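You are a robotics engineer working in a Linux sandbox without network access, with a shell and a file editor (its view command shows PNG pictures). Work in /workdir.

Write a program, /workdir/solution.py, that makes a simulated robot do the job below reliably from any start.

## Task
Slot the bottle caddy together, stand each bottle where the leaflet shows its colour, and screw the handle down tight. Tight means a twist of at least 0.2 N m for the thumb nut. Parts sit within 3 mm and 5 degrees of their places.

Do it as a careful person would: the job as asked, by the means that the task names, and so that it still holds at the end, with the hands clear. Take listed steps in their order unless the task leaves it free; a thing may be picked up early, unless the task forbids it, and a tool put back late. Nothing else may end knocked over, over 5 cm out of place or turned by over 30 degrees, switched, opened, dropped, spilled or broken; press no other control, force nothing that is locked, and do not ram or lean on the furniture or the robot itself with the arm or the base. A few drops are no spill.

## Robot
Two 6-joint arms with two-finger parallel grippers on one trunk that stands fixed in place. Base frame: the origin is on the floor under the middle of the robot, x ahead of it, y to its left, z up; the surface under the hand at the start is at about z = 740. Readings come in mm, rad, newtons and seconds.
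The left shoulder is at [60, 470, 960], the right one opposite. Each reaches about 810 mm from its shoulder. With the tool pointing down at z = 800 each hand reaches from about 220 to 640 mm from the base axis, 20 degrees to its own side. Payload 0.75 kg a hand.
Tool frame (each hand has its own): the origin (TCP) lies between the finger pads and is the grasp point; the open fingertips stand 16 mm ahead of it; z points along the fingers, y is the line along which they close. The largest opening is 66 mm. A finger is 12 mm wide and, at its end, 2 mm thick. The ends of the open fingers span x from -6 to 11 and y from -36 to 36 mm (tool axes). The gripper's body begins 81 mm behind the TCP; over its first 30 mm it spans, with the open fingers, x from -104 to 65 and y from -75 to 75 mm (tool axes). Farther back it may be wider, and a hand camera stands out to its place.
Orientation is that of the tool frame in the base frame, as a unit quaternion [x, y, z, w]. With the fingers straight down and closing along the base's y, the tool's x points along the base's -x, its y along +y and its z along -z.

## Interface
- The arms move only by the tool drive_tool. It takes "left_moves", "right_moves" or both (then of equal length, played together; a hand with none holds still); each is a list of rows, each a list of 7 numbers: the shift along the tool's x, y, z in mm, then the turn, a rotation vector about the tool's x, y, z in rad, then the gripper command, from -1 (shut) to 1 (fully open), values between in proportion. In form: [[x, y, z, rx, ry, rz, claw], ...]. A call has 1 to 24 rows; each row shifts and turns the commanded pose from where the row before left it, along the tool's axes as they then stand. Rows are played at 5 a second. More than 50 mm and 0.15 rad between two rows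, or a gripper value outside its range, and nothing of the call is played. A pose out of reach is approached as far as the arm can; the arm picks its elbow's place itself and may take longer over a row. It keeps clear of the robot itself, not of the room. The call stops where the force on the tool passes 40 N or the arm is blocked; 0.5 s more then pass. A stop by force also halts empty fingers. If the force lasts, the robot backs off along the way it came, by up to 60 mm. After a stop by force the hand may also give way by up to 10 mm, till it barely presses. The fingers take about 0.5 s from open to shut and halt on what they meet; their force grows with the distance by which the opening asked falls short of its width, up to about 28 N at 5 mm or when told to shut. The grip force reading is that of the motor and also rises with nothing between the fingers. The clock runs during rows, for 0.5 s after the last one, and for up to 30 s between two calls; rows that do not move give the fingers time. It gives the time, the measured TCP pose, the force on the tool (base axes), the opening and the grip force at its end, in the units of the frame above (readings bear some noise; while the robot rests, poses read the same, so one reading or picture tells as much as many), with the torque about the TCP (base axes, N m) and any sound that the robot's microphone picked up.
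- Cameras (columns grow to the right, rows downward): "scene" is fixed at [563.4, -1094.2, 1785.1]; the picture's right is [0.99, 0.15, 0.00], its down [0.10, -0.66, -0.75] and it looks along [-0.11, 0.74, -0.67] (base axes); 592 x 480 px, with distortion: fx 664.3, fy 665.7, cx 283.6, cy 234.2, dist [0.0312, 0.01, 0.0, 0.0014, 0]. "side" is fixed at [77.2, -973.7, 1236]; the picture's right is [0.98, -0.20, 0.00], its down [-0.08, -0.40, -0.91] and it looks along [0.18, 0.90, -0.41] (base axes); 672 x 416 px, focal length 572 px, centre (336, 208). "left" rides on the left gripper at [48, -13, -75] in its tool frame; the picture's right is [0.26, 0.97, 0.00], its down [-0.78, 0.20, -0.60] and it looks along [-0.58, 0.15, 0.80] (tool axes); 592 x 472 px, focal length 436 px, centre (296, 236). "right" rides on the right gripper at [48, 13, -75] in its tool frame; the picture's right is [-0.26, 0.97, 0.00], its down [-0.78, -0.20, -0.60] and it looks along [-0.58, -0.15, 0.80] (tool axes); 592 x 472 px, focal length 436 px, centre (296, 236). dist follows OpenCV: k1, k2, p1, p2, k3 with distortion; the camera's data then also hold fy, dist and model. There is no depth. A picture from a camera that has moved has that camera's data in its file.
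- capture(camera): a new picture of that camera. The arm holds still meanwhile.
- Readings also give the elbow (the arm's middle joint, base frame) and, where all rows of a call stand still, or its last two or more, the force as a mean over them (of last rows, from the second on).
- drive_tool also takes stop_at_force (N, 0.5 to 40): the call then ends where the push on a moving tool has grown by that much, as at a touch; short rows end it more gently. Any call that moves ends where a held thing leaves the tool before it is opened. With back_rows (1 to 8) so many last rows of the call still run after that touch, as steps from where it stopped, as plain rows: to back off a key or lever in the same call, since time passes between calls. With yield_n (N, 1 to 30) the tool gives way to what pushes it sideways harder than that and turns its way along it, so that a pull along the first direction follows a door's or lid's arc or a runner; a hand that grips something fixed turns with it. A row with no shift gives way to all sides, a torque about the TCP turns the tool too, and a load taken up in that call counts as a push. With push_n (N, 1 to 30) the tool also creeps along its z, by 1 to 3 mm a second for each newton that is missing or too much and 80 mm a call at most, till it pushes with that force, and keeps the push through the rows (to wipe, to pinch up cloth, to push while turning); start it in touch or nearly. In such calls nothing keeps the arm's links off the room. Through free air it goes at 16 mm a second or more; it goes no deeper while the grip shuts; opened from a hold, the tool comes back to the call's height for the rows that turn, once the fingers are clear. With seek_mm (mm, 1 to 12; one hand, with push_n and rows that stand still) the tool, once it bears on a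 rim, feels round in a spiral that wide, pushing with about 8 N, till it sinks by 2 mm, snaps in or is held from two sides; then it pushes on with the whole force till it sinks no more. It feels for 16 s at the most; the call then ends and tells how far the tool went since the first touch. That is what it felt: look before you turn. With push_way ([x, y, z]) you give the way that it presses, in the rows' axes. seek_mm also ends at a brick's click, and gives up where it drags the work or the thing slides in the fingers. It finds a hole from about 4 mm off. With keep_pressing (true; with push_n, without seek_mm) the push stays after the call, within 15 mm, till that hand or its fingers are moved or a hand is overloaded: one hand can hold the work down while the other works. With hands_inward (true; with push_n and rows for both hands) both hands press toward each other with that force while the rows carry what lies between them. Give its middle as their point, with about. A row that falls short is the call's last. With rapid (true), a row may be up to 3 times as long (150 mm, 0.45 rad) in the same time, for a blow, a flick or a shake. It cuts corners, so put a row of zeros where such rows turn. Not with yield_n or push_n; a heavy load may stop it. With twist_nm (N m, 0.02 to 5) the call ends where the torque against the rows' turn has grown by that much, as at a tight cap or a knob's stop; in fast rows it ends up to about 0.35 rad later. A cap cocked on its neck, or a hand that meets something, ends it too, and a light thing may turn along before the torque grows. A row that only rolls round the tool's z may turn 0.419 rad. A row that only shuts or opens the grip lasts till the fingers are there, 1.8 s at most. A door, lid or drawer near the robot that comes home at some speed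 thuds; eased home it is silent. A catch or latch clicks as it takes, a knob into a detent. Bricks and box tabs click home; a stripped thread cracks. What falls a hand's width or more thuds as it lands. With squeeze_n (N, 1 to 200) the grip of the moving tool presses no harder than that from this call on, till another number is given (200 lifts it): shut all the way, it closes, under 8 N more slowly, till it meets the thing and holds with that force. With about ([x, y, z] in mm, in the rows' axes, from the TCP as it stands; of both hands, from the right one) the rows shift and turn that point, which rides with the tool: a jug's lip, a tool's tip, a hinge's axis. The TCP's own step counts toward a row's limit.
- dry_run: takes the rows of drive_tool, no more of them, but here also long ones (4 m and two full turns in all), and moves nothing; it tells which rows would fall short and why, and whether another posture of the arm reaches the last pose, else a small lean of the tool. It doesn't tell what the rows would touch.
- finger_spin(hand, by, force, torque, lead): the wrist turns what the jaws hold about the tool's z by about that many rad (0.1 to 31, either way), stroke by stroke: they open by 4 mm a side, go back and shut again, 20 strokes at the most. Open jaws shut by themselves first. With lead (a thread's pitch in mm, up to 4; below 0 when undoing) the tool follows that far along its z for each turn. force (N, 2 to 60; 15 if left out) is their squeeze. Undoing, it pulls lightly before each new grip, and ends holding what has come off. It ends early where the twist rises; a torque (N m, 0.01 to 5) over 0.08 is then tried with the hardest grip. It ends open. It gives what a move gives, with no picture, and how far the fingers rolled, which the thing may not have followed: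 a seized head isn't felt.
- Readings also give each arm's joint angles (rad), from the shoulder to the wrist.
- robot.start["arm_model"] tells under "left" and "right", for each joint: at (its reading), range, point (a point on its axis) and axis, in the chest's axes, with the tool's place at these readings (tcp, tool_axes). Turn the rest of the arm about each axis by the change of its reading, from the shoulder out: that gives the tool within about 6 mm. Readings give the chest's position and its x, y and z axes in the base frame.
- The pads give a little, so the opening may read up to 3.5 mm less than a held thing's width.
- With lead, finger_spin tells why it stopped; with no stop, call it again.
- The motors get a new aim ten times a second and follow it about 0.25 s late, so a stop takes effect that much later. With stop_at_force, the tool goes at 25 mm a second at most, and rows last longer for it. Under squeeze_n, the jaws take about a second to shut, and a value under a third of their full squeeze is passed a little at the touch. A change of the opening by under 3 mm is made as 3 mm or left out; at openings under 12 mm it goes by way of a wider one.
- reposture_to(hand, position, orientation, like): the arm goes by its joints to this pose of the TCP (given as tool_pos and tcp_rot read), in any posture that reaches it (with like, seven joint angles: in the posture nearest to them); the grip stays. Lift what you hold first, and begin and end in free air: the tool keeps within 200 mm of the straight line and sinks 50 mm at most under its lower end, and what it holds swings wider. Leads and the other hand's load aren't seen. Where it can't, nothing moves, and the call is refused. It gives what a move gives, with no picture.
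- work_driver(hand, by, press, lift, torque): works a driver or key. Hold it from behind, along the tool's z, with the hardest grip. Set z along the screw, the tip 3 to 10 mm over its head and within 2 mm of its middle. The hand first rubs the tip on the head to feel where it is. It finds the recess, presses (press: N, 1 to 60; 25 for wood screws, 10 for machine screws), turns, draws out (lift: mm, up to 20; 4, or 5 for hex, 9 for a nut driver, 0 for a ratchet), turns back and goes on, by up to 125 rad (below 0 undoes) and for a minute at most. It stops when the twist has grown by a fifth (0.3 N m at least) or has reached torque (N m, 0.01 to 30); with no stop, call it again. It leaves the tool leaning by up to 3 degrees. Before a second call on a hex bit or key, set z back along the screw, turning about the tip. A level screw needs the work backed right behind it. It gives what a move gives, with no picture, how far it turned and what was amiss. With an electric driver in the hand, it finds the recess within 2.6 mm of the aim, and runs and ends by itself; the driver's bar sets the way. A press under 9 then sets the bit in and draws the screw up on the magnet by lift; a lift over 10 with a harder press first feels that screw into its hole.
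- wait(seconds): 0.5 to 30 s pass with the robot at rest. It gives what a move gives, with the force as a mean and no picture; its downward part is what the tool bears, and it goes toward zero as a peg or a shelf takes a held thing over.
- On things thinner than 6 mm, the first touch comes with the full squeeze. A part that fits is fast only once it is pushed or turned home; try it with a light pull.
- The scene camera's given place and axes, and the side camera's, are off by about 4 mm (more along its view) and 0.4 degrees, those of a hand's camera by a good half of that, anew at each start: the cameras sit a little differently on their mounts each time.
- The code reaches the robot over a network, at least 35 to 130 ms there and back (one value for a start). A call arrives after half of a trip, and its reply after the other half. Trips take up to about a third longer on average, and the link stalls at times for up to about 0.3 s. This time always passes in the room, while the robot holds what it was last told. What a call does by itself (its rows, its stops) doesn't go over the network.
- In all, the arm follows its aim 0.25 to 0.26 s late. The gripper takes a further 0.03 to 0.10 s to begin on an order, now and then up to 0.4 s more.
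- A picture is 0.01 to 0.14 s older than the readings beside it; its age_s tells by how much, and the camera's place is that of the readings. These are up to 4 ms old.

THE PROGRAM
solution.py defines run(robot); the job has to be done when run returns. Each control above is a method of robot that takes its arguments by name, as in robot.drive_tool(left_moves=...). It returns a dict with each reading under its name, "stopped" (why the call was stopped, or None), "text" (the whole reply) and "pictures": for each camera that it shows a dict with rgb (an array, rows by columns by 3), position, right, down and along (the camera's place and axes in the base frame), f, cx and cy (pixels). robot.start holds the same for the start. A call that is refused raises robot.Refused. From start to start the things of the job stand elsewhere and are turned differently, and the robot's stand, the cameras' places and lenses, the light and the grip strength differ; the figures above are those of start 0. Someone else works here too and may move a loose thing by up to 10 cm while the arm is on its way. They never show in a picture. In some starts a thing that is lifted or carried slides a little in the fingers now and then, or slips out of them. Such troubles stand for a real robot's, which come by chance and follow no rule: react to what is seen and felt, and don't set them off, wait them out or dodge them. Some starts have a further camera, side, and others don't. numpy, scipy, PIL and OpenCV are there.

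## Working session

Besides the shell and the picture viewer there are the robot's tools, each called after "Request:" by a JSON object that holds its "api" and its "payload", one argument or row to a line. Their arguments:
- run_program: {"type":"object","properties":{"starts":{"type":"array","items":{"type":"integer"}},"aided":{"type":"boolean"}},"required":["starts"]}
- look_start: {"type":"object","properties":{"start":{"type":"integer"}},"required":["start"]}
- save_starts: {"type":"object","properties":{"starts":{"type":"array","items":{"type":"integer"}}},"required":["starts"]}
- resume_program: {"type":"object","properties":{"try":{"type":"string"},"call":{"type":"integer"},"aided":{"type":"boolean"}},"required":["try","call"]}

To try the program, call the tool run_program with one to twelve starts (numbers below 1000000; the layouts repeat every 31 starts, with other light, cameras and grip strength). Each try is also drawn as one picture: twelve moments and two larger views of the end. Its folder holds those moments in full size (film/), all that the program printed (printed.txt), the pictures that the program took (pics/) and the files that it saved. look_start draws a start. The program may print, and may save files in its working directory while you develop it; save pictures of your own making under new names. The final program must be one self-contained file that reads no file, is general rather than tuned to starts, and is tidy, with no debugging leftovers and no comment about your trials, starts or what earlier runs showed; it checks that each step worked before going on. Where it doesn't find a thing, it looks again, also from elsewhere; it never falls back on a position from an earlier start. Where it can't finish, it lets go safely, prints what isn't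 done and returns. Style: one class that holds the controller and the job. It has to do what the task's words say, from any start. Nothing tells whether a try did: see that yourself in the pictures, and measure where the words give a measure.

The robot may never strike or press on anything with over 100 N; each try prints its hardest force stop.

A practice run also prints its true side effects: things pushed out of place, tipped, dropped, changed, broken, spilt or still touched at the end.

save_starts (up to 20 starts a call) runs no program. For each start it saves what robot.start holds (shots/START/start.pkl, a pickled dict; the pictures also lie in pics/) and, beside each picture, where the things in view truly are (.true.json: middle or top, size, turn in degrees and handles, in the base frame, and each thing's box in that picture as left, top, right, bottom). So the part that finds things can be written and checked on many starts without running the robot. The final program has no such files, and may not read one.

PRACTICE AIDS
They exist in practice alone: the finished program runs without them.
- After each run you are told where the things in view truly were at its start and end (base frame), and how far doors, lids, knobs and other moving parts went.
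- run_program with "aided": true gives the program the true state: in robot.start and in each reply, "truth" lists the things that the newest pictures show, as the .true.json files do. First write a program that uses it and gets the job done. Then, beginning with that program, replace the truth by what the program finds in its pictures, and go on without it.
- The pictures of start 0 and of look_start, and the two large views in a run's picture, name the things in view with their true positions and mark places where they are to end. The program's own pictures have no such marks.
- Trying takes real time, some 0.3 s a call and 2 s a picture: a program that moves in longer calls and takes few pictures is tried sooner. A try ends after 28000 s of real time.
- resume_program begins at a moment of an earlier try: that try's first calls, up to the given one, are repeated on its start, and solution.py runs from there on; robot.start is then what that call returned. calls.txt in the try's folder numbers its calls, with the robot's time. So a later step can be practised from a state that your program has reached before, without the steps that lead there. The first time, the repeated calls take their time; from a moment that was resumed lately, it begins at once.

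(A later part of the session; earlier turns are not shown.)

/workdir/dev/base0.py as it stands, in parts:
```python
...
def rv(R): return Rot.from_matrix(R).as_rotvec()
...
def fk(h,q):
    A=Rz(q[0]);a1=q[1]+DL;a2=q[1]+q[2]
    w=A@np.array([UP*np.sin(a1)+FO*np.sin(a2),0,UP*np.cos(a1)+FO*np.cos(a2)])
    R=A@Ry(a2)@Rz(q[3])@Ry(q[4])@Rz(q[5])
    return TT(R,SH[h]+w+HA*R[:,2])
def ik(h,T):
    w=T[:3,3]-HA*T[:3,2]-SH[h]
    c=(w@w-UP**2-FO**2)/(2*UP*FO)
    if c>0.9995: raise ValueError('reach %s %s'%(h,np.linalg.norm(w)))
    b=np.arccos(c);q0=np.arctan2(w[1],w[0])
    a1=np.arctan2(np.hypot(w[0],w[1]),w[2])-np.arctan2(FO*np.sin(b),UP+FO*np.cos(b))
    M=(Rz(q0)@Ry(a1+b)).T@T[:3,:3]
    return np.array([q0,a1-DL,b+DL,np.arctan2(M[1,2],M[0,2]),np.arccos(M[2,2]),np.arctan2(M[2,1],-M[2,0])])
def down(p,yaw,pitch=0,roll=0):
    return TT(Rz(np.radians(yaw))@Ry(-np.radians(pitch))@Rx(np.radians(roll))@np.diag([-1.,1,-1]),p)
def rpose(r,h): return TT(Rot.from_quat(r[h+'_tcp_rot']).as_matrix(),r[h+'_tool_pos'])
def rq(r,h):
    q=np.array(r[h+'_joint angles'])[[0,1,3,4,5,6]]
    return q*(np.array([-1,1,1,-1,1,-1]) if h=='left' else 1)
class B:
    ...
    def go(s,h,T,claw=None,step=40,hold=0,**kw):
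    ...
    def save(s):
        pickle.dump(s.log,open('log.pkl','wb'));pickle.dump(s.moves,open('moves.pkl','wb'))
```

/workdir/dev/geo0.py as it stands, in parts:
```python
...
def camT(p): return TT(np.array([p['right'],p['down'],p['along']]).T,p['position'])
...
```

View /workdir/start0/pics/000_scene.png

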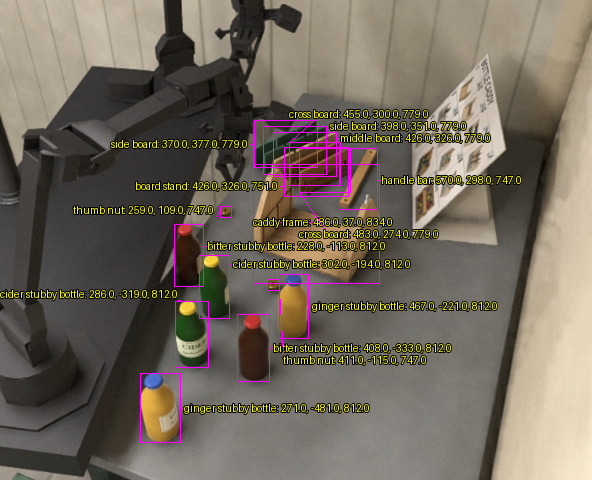

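```bash
cd /workdir; cat dev/sheet.py; python3 -c "
import json
for t in json.load(open('shots/0/pics/000_scene.true.json')): print(t)
" | cut -c1-400; ls shots/0/pics; python3 dev/sheet.py runs/004_start0 "[10,11,12,13]" view/a.png 2
```

```text
import pickle,cv2,numpy as np,sys
L=pickle.load(open(sys.argv[1]+'/log.pkl','rb'))
idx=eval(sys.argv[2]); n=int(sys.argv[4]) if len(sys.argv)>4 else 3
ims=[]
for i in idx:
    im=L[i]['pic']['rgb'][:,:,::-1].copy()
    if L[i]['cam'] in('left','right'): im=cv2.rotate(im,cv2.ROTATE_180)
    im=cv2.resize(im,(592,472))
    cv2.putText(im,f"{i} {L[i]['tag']}",(5,20),0,0.5,(0,255,255),1); ims.append(im)
while len(ims)%n: ims.append(ims[0]*0)
cv2.imwrite(sys.argv[3],np.vstack([np.hstack(ims[i:i+n]) for i in range(0,len(ims),n)]))
print(len(L))
time_s
things
000_left.json
000_left.png
000_left.true.json
000_right.json
000_right.png
000_right.true.json
000_scene.json
000_scene.png
000_scene.true.json
000_side.json
000_side.png
000_side.true.jsonTraceback (most recent call last):
  File "/workdir/dev/sheet.py", line 6, in <module>
    im=L[i]['pic']['rgb'][:,:,::-1].copy()
       ~~~~^^^^^^^
TypeError: tuple indices must be integers or slices, not str
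```

View /workdir/view/a.png

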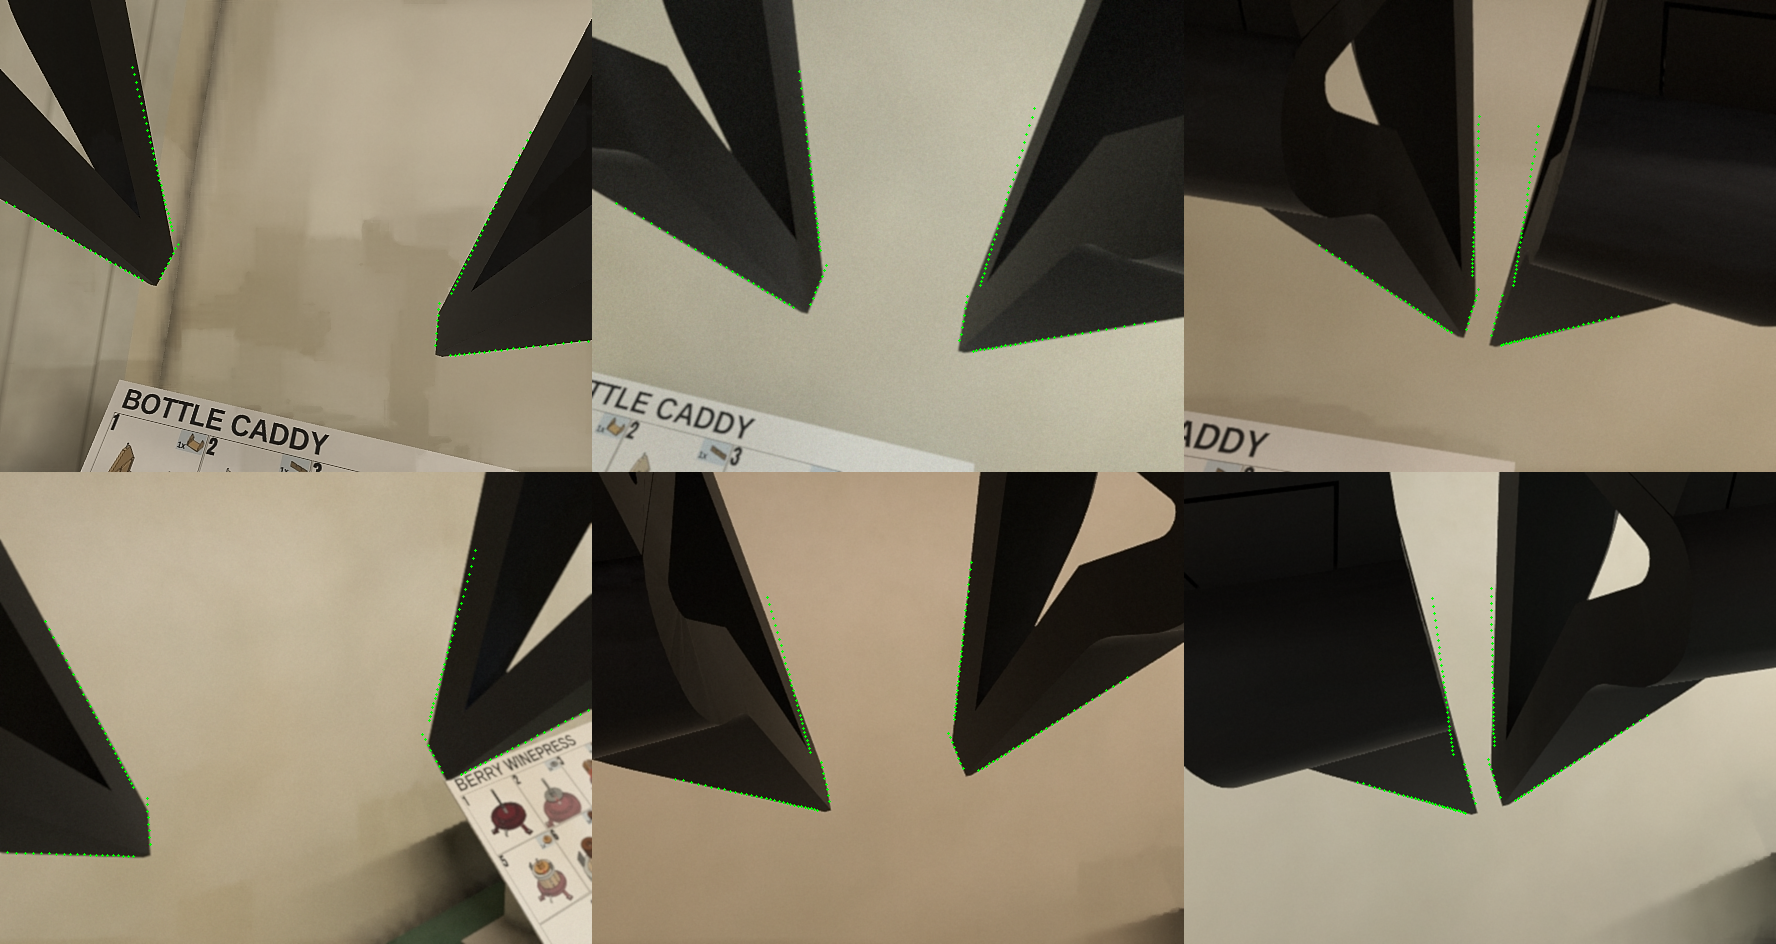

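```bash
cd /workdir; python3 - <<'E'
import pickle
L=pickle.load(open('runs/004_start0/log.pkl','rb'))
if isinstance(L[0],tuple):
    L=[dict(cam=a,tag='',pic=c,r=b) for a,b,c in L]
    pickle.dump(L,open('runs/004_start0/log.pkl','wb'))
import json
d=json.load(open('shots/0/pics/000_scene.true.json'))
for t in d['things']: print(t)
E
python3 dev/sheet.py runs/004_start0 "[10,11,12,13,14,25]" view/a.png 3
```

```text
{'name': 'caddy frame', 'centre': [486.0, 37.0, 834.0], 'size': [234.0, 164.0, 188.0], 'yaw': -19.0, 'tilt': 0, 'foot_top_z': [740.0, 928.0], 'box': [253, 164, 379, 283]}
{'name': 'side board', 'centre': [370.0, 377.0, 779.0], 'size': [209.0, 6.0, 62.0], 'yaw': -132.0, 'tilt': 0, 'foot_top_z': [748.0, 810.0], 'box': [254, 120, 317, 167]}
{'name': 'side board', 'centre': [398.0, 351.0, 779.0], 'size': [209.0, 6.0, 62.0], 'yaw': -132.0, 'tilt': 0, 'foot_top_z': [748.0, 810.0], 'box': [263, 126, 326, 174]}
{'name': 'middle board', 'centre': [426.0, 326.0, 779.0], 'size': [209.0, 6.0, 62.0], 'yaw': -132.0, 'tilt': 0, 'foot_top_z': [748.0, 810.0], 'box': [273, 132, 336, 176]}
{'name': 'cross board', 'centre': [455.0, 300.0, 779.0], 'size': [164.0, 6.0, 62.0], 'yaw': -132.0, 'tilt': 0, 'foot_top_z': [748.0, 810.0], 'box': [289, 142, 340, 185]}
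{'name': 'cross board', 'centre': [483.0, 274.0, 779.0], 'size': [164.0, 6.0, 62.0], 'yaw': -132.0, 'tilt': 0, 'foot_top_z': [748.0, 810.0], 'box': [299, 148, 350, 192]}
{'name': 'bitter stubby bottle', 'centre': [228.0, -113.0, 812.0], 'size': [57.0, 56.0, 145.0], 'yaw': 144.0, 'tilt': 0, 'foot_top_z': [740.0, 885.0], 'box': [174, 224, 203, 286]}
{'name': 'bitter stubby bottle', 'centre': [408.0, -333.0, 812.0], 'size': [57.0, 56.0, 145.0], 'yaw': 175.0, 'tilt': 0, 'foot_top_z': [740.0, 885.0], 'box': [237, 314, 269, 381]}
{'name': 'cider stubby bottle', 'centre': [286.0, -319.0, 812.0], 'size': [57.0, 56.0, 145.0], 'yaw': 32.0, 'tilt': 0, 'foot_top_z': [740.0, 885.0], 'box': [175, 301, 208, 367]}
{'name': 'cider stubby bottle', 'centre': [302.0, -194.0, 812.0], 'size': [57.0, 56.0, 145.0], 'yaw': 152.0, 'tilt': 0, 'foot_top_z': [740.0, 885.0], 'box': [199, 255, 229, 318]}
{'name': 'ginger stubby bottle', 'centre': [467.0, -221.0, 812.0], 'size': [57.0, 56.0, 145.0], 'yaw': 164.0, 'tilt': 0, 'foot_top_z': [740.0, 885.0], 'box': [279, 274, 308, 338]}
{'name': 'ginger stubby bottle', 'centre': [271.0, -481.0, 812.0], 'size': [57.0, 56.0, 145.0], 'yaw': 110.0, 'tilt': 0, 'foot_top_z': [740.0, 885.0], 'box': [140, 373, 180, 442]}
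{'name': 'handle bar', 'centre': [570.0, 298.0, 747.0], 'size': [248.0, 24.0, 15.0], 'yaw': -104.0, 'tilt': 0, 'foot_top_z': [740.0, 755.0], 'box': [339, 148, 377, 209]}
{'name': 'thumb nut', 'centre': [411.0, -115.0, 747.0], 'size': [26.0, 26.0, 14.0], 'yaw': 161.0, 'tilt': 0, 'foot_top_z': [740.0, 754.0], 'box': [267, 279, 279, 290]}
{'name': 'thumb nut', 'centre': [259.0, 109.0, 747.0], 'size': [26.0, 26.0, 14.0], 'yaw': 87.0, 'tilt': 0, 'foot_top_z': [740.0, 754.0], 'box': [220, 206, 231, 217]}
{'name': 'board stand', 'centre': [426.0, 326.0, 751.0], 'size': [140.0, 184.0, 22.0], 'yaw': -132.0, 'tilt': 0, 'foot_top_z': [740.0, 762.0], 'box': [284, 147, 348, 196]}
28
```

View /workdir/view/a.png

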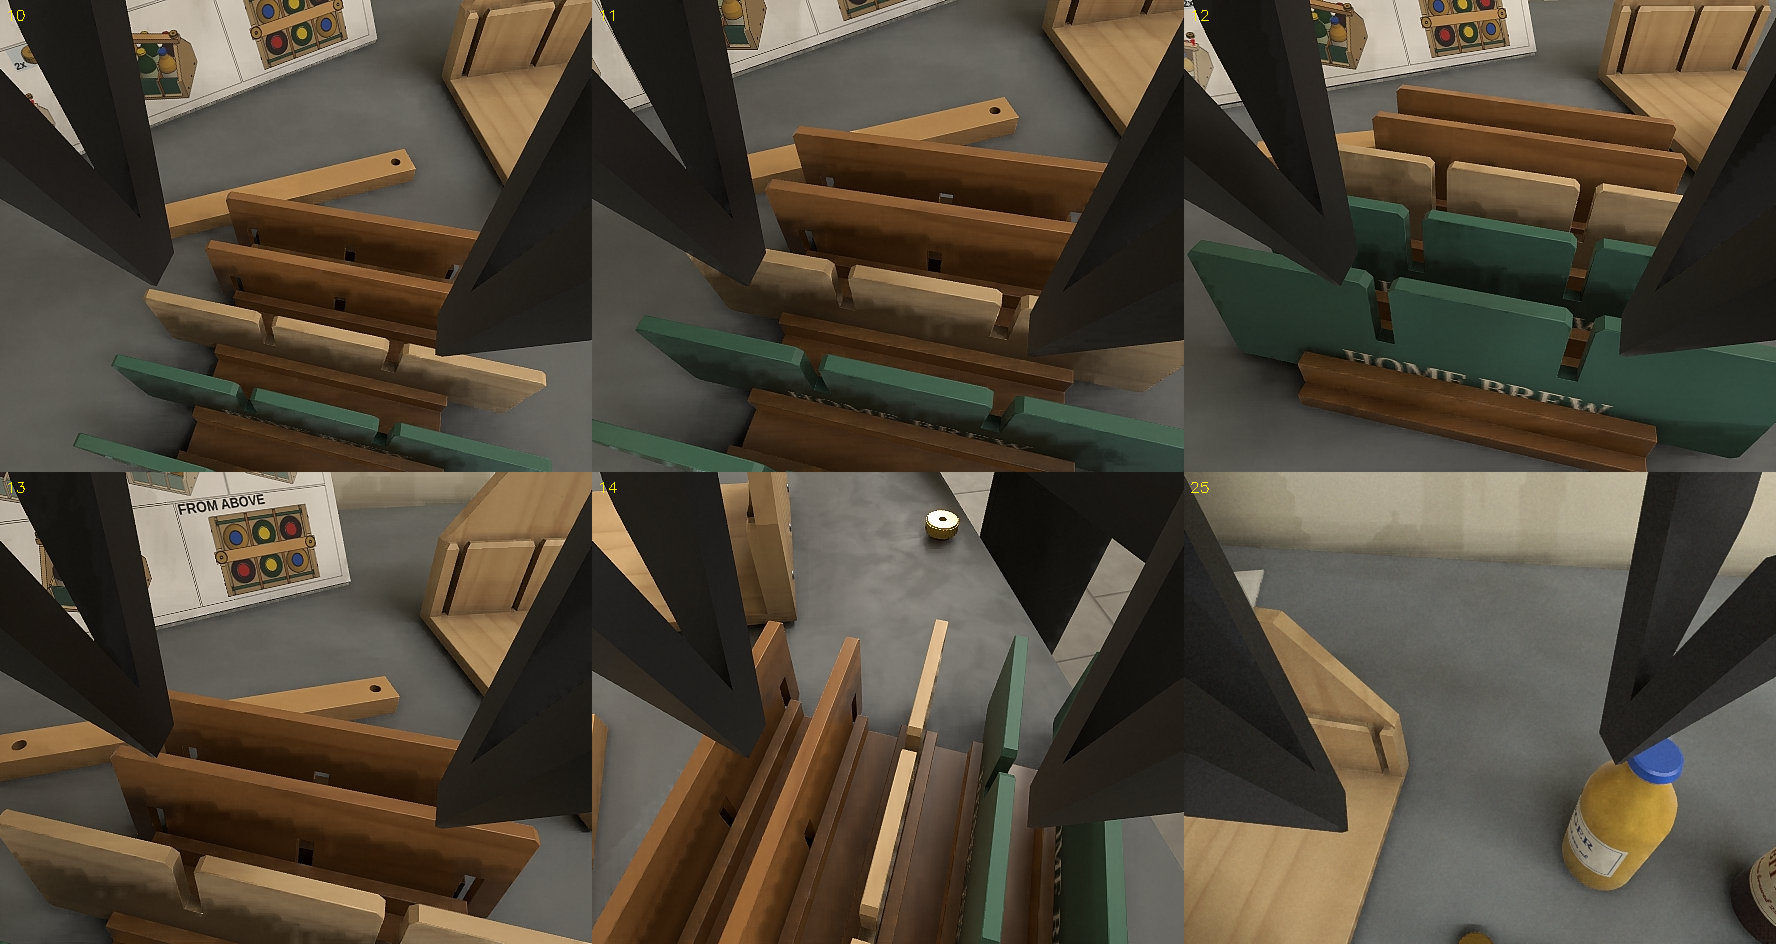

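```bash
cd /workdir; python3 - <<'E'
import cv2,numpy as np
ims=[]
for s in range(20):
    im=cv2.imread(f'shots/{s}/pics/000_scene.png'); im=cv2.resize(im,(360,280),interpolation=cv2.INTER_AREA); cv2.putText(im,str(s),(5,20),0,0.7,(0,255,255),2); ims.append(im)
cv2.imwrite('view/a.png',np.vstack([np.hstack(ims[i:i+5]) for i in range(0,20,5)]))
import json,glob
W={}
for s in range(40):
    d={}
    for f in glob.glob(f'shots/{s}/pics/*.true.json'):
        for t in json.load(open(f))['things']:
            d[(t['name'],tuple(t['centre']))]=t
    W[s]=list(d.values())
import pickle; pickle.dump(W,open('dev/truth.pkl','wb'))
import matplotlib
E
```

```text
Traceback (most recent call last):
  File "<stdin>", line 15, in <module>
ModuleNotFoundError: No module named 'matplotlib'
```

View /workdir/view/a.png

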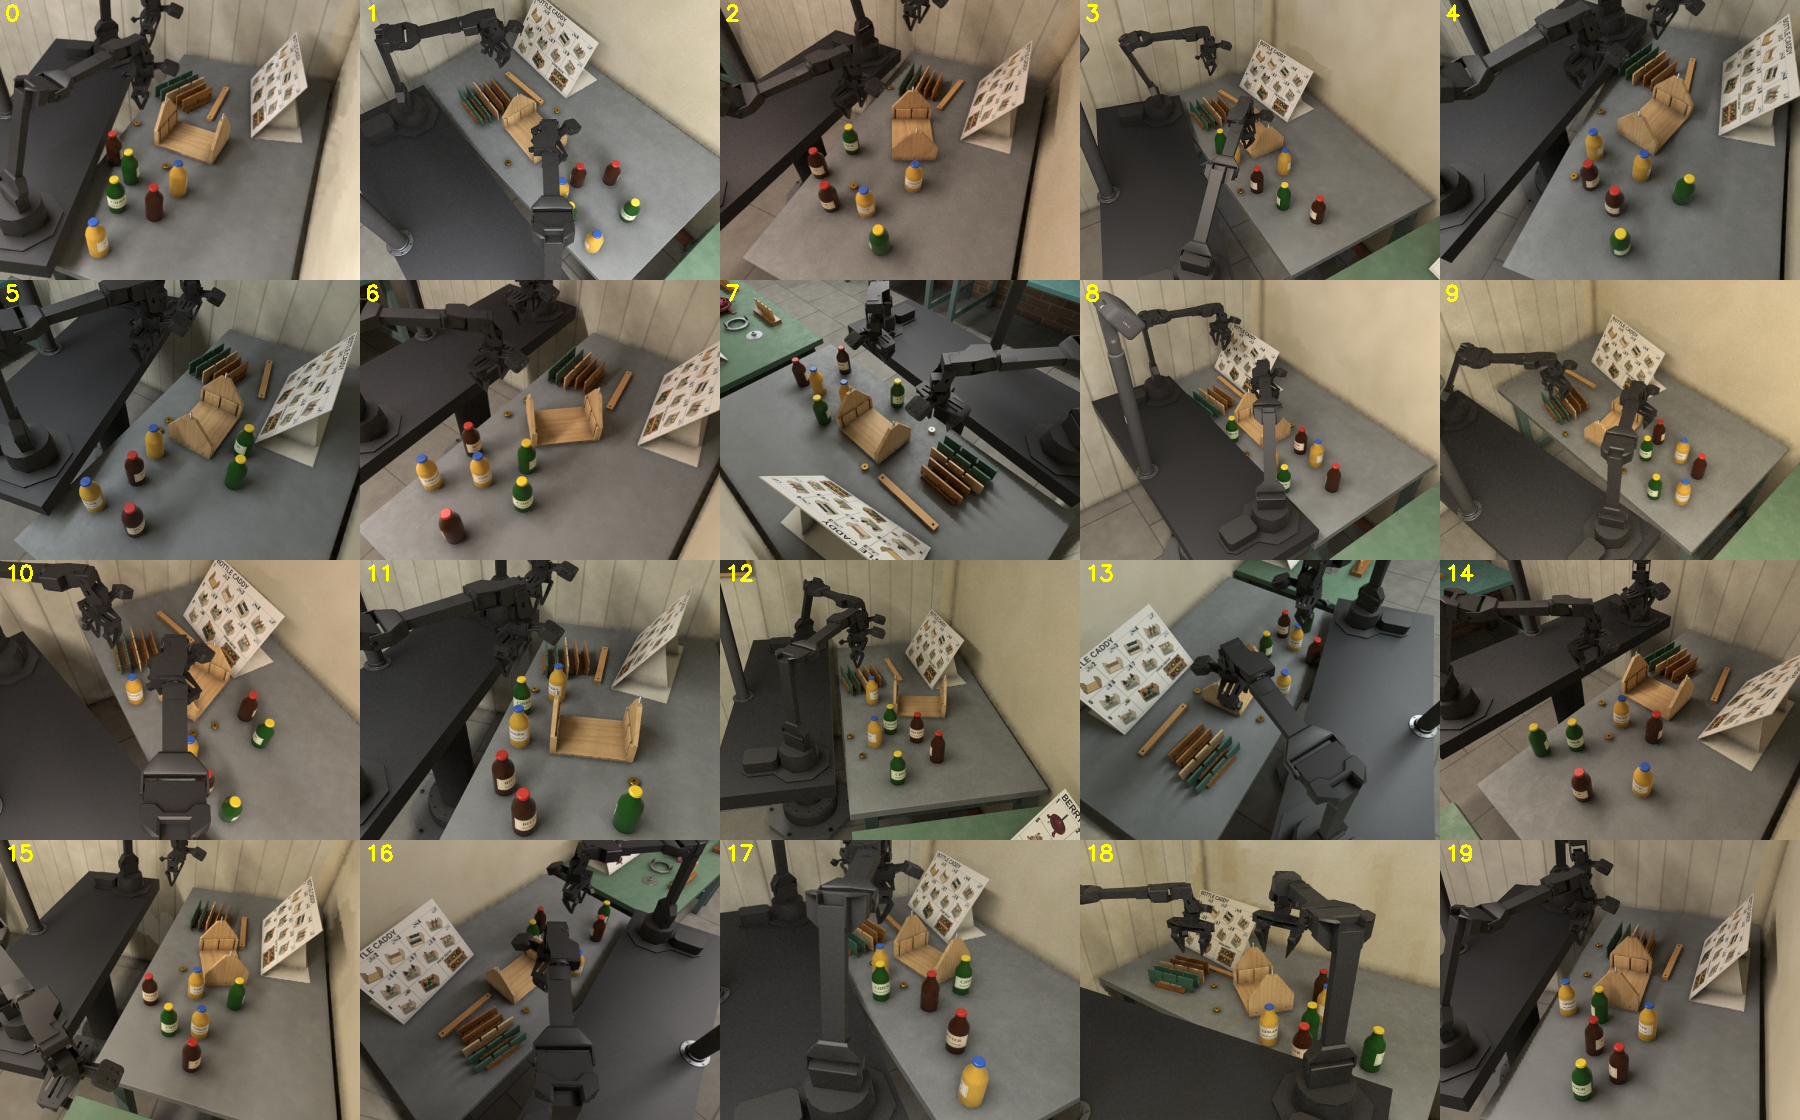

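```bash
cd /workdir; cat > dev/lay.py <<'E'
import cv2,numpy as np,pickle,sys
W=pickle.load(open('dev/truth.pkl','rb'))
sc=0.3
def P(x,y): return (int((750-y)*sc),int((950-x)*sc))
ims=[]
for s in eval(sys.argv[1]):
    st=pickle.load(open(f'shots/{s}/start.pkl','rb'));p=st['pictures']['scene']
    v,u=np.mgrid[0:int(950*sc),0:int(1500*sc)];X=np.stack([950-v/sc,750-u/sc,0*u+740.],-1)-p['position']
    a,b,c=X@p['right'],X@p['down'],X@p['along'];a/=c;b/=c;r2=a*a+b*b;k=p.get('dist',[0]*5);m=1+k[0]*r2+k[1]*r2*r2
    im=cv2.remap(p['rgb'][:,:,::-1],(a*m*p['f']+p['cx']).astype('f4'),(b*m*p.get('fy',p['f'])+p['cy']).astype('f4'),1)
    im=cv2.convertScaleAbs(im,alpha=1.2)
    for t in W[s]:
        x,y,_=t['centre'];a=np.radians(t['yaw']);L,Wd,_=t['size']
        if 'bottle' in t['name'] or 'nut' in t['name']: cv2.circle(im,P(x,y),int(L/2*sc)+1,(255,255,0) if 'nut' in t['name'] else (0,0,255),1)
        else: cv2.polylines(im,[np.array([P(x+i*L/2*np.cos(a)-j*Wd/2*np.sin(a),y+i*L/2*np.sin(a)+j*Wd/2*np.cos(a)) for i,j in((1,1),(1,-1),(-1,-1),(-1,1))])],1,(255,0,255),1)
    for y in(470,-470): cv2.circle(im,P(60,y),int(585*sc),(0,255,0),1)
    for x in(100,200,300): cv2.line(im,P(x,20),P(x,-20),(255,255,255),1)
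    cv2.putText(im,str(s),(5,20),0,0.7,(0,255,255),2);ims.append(im)
while len(ims)%4: ims.append(ims[0]*0)
cv2.imwrite('view/a.png',np.vstack([np.hstack(ims[i:i+4]) for i in range(0,len(ims),4)]))
print({t['name'] for s in W for t in W[s]})
E
python3 dev/lay.py "range(16)"; cp view/a.png view/b.png; python3 dev/lay.py "range(16,31)" >/dev/null
```

```text
{'cross board', 'side board', 'stave', 'bitter stubby bottle', 'board stand', 'ginger stubby bottle', 'middle board', 'thumb nut', 'cider stubby bottle', 'caddy frame', 'leaflet', 'handle bar'}
```

View /workdir/view/b.png

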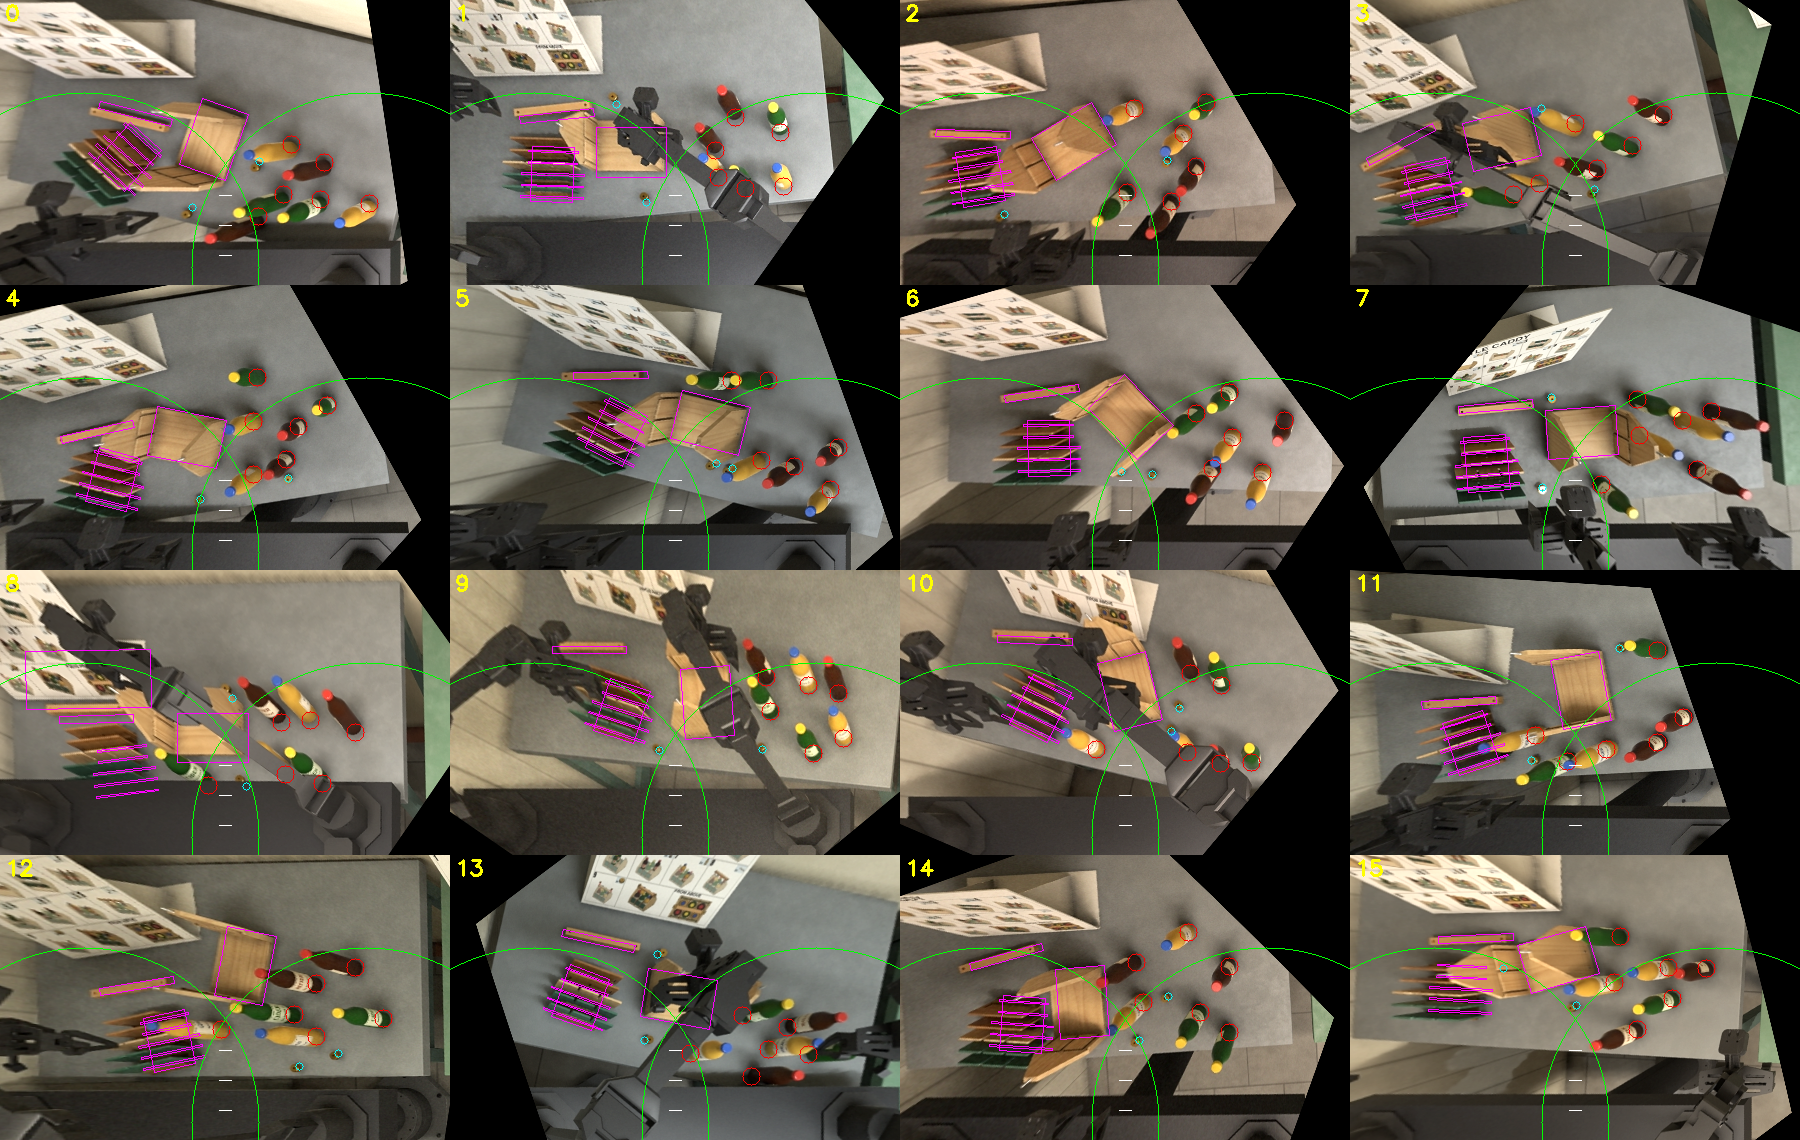

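View /workdir/view/a.png

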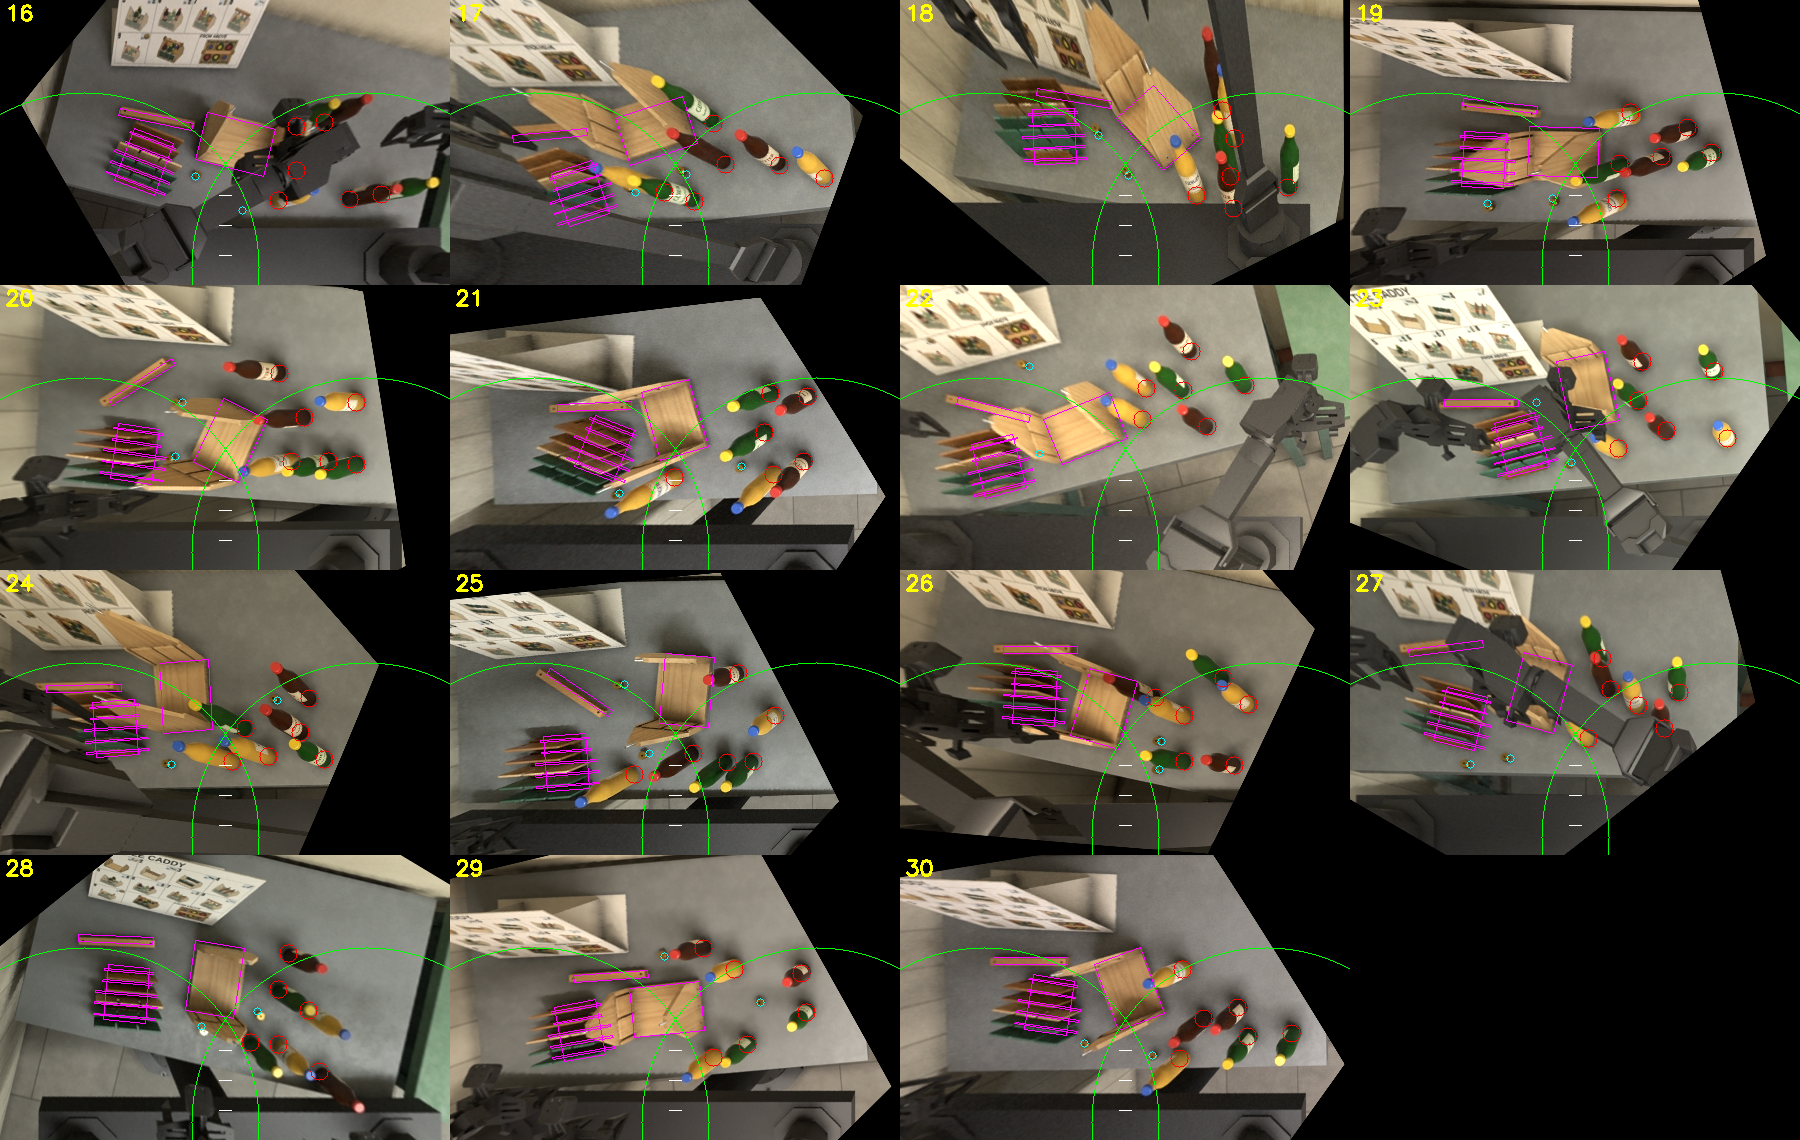

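```bash
cd /workdir/dev; python3 - <<'E'
from base0 import *
from geo0 import camT
import pickle
np.set_printoptions(precision=3,suppress=True,linewidth=170)
for h in('left','right'):
    X=[];X2=[]
    for s in range(40):
        st=pickle.load(open(f'../shots/{s}/start.pkl','rb'))
        C=camT(st['pictures'][h]);x=np.linalg.inv(rpose(st,h))@C;X.append(np.r_[x[:3,3],rv(x[:3,:3])*1e3])
        x=np.linalg.inv(fk(h,rq(st,h)))@C;X2.append(np.r_[x[:3,3],rv(x[:3,:3])*1e3])
    print(h,np.mean(X,0),np.std(X,0));print(h,np.mean(X2,0),np.std(X2,0))
print(st['left_joint angles'],st['left_tool_pos'],st['left_tcp_rot'],st['left_contact_force'],st['left_moment'],st['pictures']['left']['position'],st['pictures']['left']['right'],st['chest position'])
def J(h,q):
    T=fk(h,q);o=[]
    for i in range(6):
        d=np.zeros(6);d[i]=1e-5;U=fk(h,q+d);o.append(np.r_[(U[:3,3]-T[:3,3])/1e3,rv(U[:3,:3]@T[:3,:3].T)]/1e-5)
    return np.array(o).T
M=pickle.load(open('../runs/006_start1/moves.pkl','rb'));E=[];Tq=[];D=[];D2=[]
for h,T,r in M:
    q=rq(r,h);qp=ik(h,rpose(r,h));E.append(qp-ik(h,T));D.append(q-qp);Tq.append(J(h,qp).T@np.r_[r[h+'_contact_force'],r[h+'_moment']])
E=np.array(E)*1e3;Tq=np.array(Tq);print('q - ik(pose)',np.mean(D,0)*1e3,np.std(D,0)*1e3)
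for j in range(6):
    k=np.polyfit(Tq[:,j],E[:,j],1);print(j,k,np.std(E[:,j]-np.polyval(k,Tq[:,j])),np.std(E[:,j]))
L=pickle.load(open('../runs/006_start1/log.pkl','rb'))
for h in('left','right'):
  X=[];X2=[]
  for l in L:
    if l['cam']==h:
        C=camT(l['pic']);x=np.linalg.inv(rpose(l['r'],h))@C;X.append(np.r_[x[:3,3],rv(x[:3,:3])*1e3]);x=np.linalg.inv(fk(h,rq(l['r'],h)))@C;X2.append(np.r_[x[:3,3],rv(x[:3,:3])*1e3])
  print(h,np.mean(X,0),np.std(X,0));print(h,np.mean(X2,0),np.std(X2,0))
print(st['arm_model']['left'])
E
cat fit1.py | head -60
```

```text
left [  47.156  -13.372  -74.943 -543.624 -417.945 1264.021] [0.153 0.197 0.163 1.073 1.141 1.1  ]
left [  47.18   -13.39   -74.858 -544.221 -418.976 1263.367] [0.214 0.23  0.287 1.084 1.492 1.364]
right [  48.182   12.175  -75.556 -447.57  -582.343 1759.709] [0.171 0.17  0.143 1.175 1.192 1.244]
right [  48.232   12.155  -75.478 -448.572 -583.109 1759.669] [0.297 0.192 0.34  1.485 1.166 1.592]
[0.258, -0.019, 0.0, 1.555, 0.002, 1.621, 0.257] [399.1, 380.3, 1071.9] [0.001, 1.0, 0.002, -0.007] [-0.3, 0.8, 0.7] [0.01, 0.01, 0.0] [ 352.9  366.6 1147.5] [-0.255  0.967  0.005] [-0.1, -0.0, 959.9]
q - ik(pose) [-0.311  0.195 -0.462  0.729  0.775  0.579] [0.809 0.816 1.167 1.067 1.229 1.325]
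0 [3.753 0.329] 2.912157078923078 2.9989196764876347
1 [-0.374  3.945] 8.896931970638667 8.897804669419557
2 [7.72  1.302] 4.035521030687666 7.375747420780514
3 [-1.276  2.081] 2.975215451544383 2.9776303555189125
4 [-2.909 -0.392] 3.723066441455572 3.9724829780594115
5 [-21.804  -0.211] 3.749267892834409 3.77771955142748
left [  47.238  -13.302  -74.881 -543.1   -418.611 1264.94 ] [0.17  0.198 0.151 1.343 0.936 0.876]
left [  47.259  -13.33   -74.858 -543.98  -418.396 1264.066] [0.293 0.14  0.298 1.169 1.009 1.071]
right nan nan
right nan nan
{'at': [0.25831, -0.01885, 0.0, 1.55439, 0.00105, 1.62071, 0.25639], 'range': [[-3.05433, 3.05433], [-1.81514, 1.22173], [0.0, 0.0], [0.03491, 3.10669], [-3.05433, 3.05433], [-1.8326, 2.19911], [-3.05433, 3.05433]], 'point': [[60.0, 470.0, -48.1], [60.0, 470.0, 0.0], [60.0, 470.0, 0.0], [112.1, 456.2, 301.1], [305.3, 405.2, 308.1], [401.9, 379.7, 311.6], [400.4, 380.0, 206.9]], 'axis': [[0.0, 0.0, -1.0], [0.2554, 0.9668, 0.0], [0.0, 0.0, 0.0], [0.2554, 0.9668, 0.0], [-0.9662, 0.2552, -0.0352], [0.2554, 0.9668, -0.0011], [0.0145, -0.0027, 0.9999]], 'slides': [False, False, False, False, False, False, False], 'tcp': [399.1, 380.2, 111.9], 'tool_axes': [[-0.9999, 0.0011, 0.0137], [0.0011, 1.0, 0.0027], [-0.0137, 0.0027, -0.9999]]}
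from geo0 import *
import pickle
np.set_printoptions(precision=2,suppress=True,linewidth=170)
L=pickle.load(open('../runs/006_start1/log.pkl','rb'))
d=dict(wi=105,wo=117,fl=8,h1=72,w=18,h2=161.5,g=6.5,ch=2,cz=5,h3=70,ys=68,ci=99)
from base0 import rpose
W=TT(Rz(-np.pi/2),[442,146,740])
sh=Shape(frame_pieces(d))
Fs=[feat(l['pic']) for l in L];Ms=[fingermask(l['pic']) for l in L];P=[]
for l,F,m in zip(L,Fs,Ms):
    p=l['pic'];H=rpose(l['r'],'left');Ht=TT(ex(np.radians([1.3,-1.2,-.5]))@H[:3,:3],H[:3,3]+[.7,-.3,-9]+H[:3,:3]@[-2,1.7,0]);M=np.linalg.inv(Ht@np.linalg.inv(H)@ortho(camT(p)))@W
    c=[fit(sh,p,M1,F,m,(7,5,4,3)) for M1 in shift(sh,p,M,F,m,12)[:1]+[M]]
    P.append(max(c,key=lambda x:x[1]['w'].sum())[0])
keys=list(d)
for R in (4,4,3,3,3,3,2,2,2):
    sh=Shape(frame_pieces(d));S=np.eye(len(keys))*.3;b=0;infos=[]
    dP=np.array([(sh.pts(frame_pieces({**d,k:d[k]+.01}))[0]-sh.P)/.01 for k in keys])
    for i,l in enumerate(L):
        p=l['pic'];P[i],I=fit(sh,p,P[i],Fs[i],Ms[i],(R,R));infos.append(I)
        if I['w'].mean()<.3: continue
        gX,J=jac(p,ap(P[i],sh.P[I['k']]),I['n']);Jd=np.einsum('ni,kni->nk',gX@P[i][:3,:3],dP[:,I['k']]);w=I['w'][:,None]
        A=J.T@(J*w);Bm=J.T@(Jd*w);S+=Jd.T@(Jd*w)-Bm.T@np.linalg.solve(A,Bm);b=b+Jd.T@(I['w']*I['r'])-Bm.T@np.linalg.solve(A,J.T@(I['w']*I['r']))
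    x=np.linalg.solve(S,b)
    for k,v in zip(keys,x): d[k]=round(float(d[k]+v*1.2),2)
    print(d)
from base0 import rpose
for i,l in enumerate(L):
    p=l['pic'];Cr=ortho(camT(p));Ct=W@np.linalg.inv(P[i]);H=rpose(l['r'],'left');Ht=Ct@np.linalg.inv(Cr)@H
    print(i,l['tag'].ljust(28),len(infos[i]['w']),round(infos[i]['w'].mean(),2),'dp',Ht[:3,3]-H[:3,3],'rot',np.degrees(rv(Ht[:3,:3]@H[:3,:3].T)),'tool',np.degrees(rv(H[:3,:3].T@Ht[:3,:3])))
pickle.dump((d,P),open('fit1.pkl','wb'))
ims=[draw(L[i]['pic'],infos[i],1.5) for i in (5,9,21,26)]
cv2.imwrite('../view/a.png',np.vstack([np.hstack(ims[:2]),np.hstack(ims[2:])]))

from base0 import ik,fk
from scipy.optimize import least_squares
obs=[]
for i,l in enumerate(L):
    if infos[i]['w'].mean()<.5: continue
    p=l['pic'];Cr=ortho(camT(p));H=rpose(l['r'],'left');obs.append((Cr,np.linalg.inv(H)@Cr,P[i],np.linalg.cholesky(infos[i]['A']).T,l))
X0=np.mean([o[1] for o in obs],0);X0=ortho(X0)
def res(x,mode,raw=False):
    out=[]
    for Cr,_,M,U,l in obs:
        q=ik('left',Cr@np.linalg.inv(X0));dq=x[:6].copy()
        if mode>0:
            T=fk('left',q);r=np.hypot(*(T[:2,3]-[60,470]));a=q[1]+q[2]
            dq[1]+=x[15]*(r-500)/500;dq[2]+=x[16]*(np.sin(a)-.9);dq[4]+=x[17]*np.hypot(*T[:2,2])
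        if mode>1:
            e=np.clip((q-ik('left',l['C']['left']))/.005,-1,1);dq+=x[18:24]*e
        C=fk('left',q+dq)@X0@TT(ex(x[9:12]),x[6:9]);Wm=TT(Rz(x[14]),[x[12],x[13],0])
        Mp=np.linalg.inv(C)@W@Wm;D=Mp@np.linalg.inv(M);t=np.r_[D[:3,3],rv(D[:3,:3])]
        if raw: out.append(np.r_[(np.linalg.inv(Mp)@M)[:3,3],np.degrees(t[3:])])
        else: out.append(U@t)
    return np.array(out) if raw else np.r_[np.concatenate(out),x[:6]/.05,x[6:9]/3,x[9:12]/.005,x[12:14]/.3,x[14]/.005,x[15:]/.02]
np.set_printoptions(precision=4)
for mode in(0,1,2):
    r=least_squares(res,np.zeros(24),args=(mode,),x_scale='jac');print(mode,r.cost,r.x,'\n rms',res(r.x,mode,True).std(0))
numpy/_core/fromnumeric.py:3860: RuntimeWarning: Mean of empty slice.
  return _methods._mean(a, axis=axis, dtype=dtype,
numpy/_core/_methods.py:144: RuntimeWarning: invalid value encountered in scalar divide
  ret = ret.dtype.type(ret / rcount)
numpy/_core/_methods.py:222: RuntimeWarning: Degrees of freedom <= 0 for slice
  ret = _var(a, axis=axis, dtype=dtype, out=out, ddof=ddof,
numpy/_core/_methods.py:180: RuntimeWarning: invalid value encountered in divide
  arrmean = um.true_divide(arrmean, div, out=arrmean,
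numpy/_core/_methods.py:214: RuntimeWarning: invalid value encountered in scalar divide
  ret = ret.dtype.type(ret / rcount)
```

```bash
cd /workdir/dev; cat > p4.py <<'E'
def run(robot):
    b=B(robot);h='right';rng=np.random.default_rng(0)
    def goq(q,tag):
        T=fk(h,q);a=b.C[h]
        b.r=robot.drive_tool(right_moves=[[*map(float,a[:3,:3].T@(T[:3,3]-a[:3,3])),*map(float,rv(a[:3,:3].T@T[:3,:3])),b.claw[h]]])
        b.C[h]=T;b.moves.append((tag,T,dict(b.r)))
    for P in((560,-420),(370,-450)):
        b.go(h,down([*P,1000],0),claw=-1)
        b.go(h,down([*P,940],0))
        q0=ik(h,b.C[h])
        for k in list(range(0,11))+list(range(9,-11,-1))+list(range(-9,1)):
            goq(q0+k*np.array([1.5,3,3,2,1.5,1.5])*1e-3,'stair')
        for z in(800,775,765,760,755,750,745,740,730,720,710):
            b.go(h,down([*P,z],0));b.moves[-1]=('press',)+b.moves[-1][1:]
        for dx,dy in((0,5),(0,10),(0,15),(0,0),(0,-10),(0,-15),(0,0),(5,0),(10,0),(0,0),(-5,0),(-10,0),(0,0)):
            b.go(h,down([P[0]+dx,P[1]+dy,710],0));b.moves[-1]=('side',)+b.moves[-1][1:]
        for z in(720,730,740,750,760,770,780,800):
            b.go(h,down([*P,z],0));b.moves[-1]=('lift',)+b.moves[-1][1:]
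        b.go(h,down([*P,1000],0))
    for i in range(25):
        T=down([rng.uniform(300,520),rng.uniform(-500,-250),rng.uniform(950,1050)],rng.uniform(-60,60),rng.uniform(0,20))
        q=ik(h,T);s=rng.choice([-1,1],6)
        b.go(h,fk(h,q-s*.05));goq(q,('dir',s))
    T=down([400,-300,1050],10,10)
    b.r=robot.reposture_to(hand=h,position=T[:3,3].tolist(),orientation=Rot.from_matrix(T[:3,:3]).as_quat().tolist(),like=b.r[h+'_joint angles']);b.C[h]=T;b.moves.append(('repo',T,dict(b.r)));print(b.r['text'])
    q=ik(h,T)
    for s in(1,-1,1,-1): goq(q+s*.03,'after')
    b.save()
E
cat base0.py p4.py > ../solution.py
```

```text
(no output)
```

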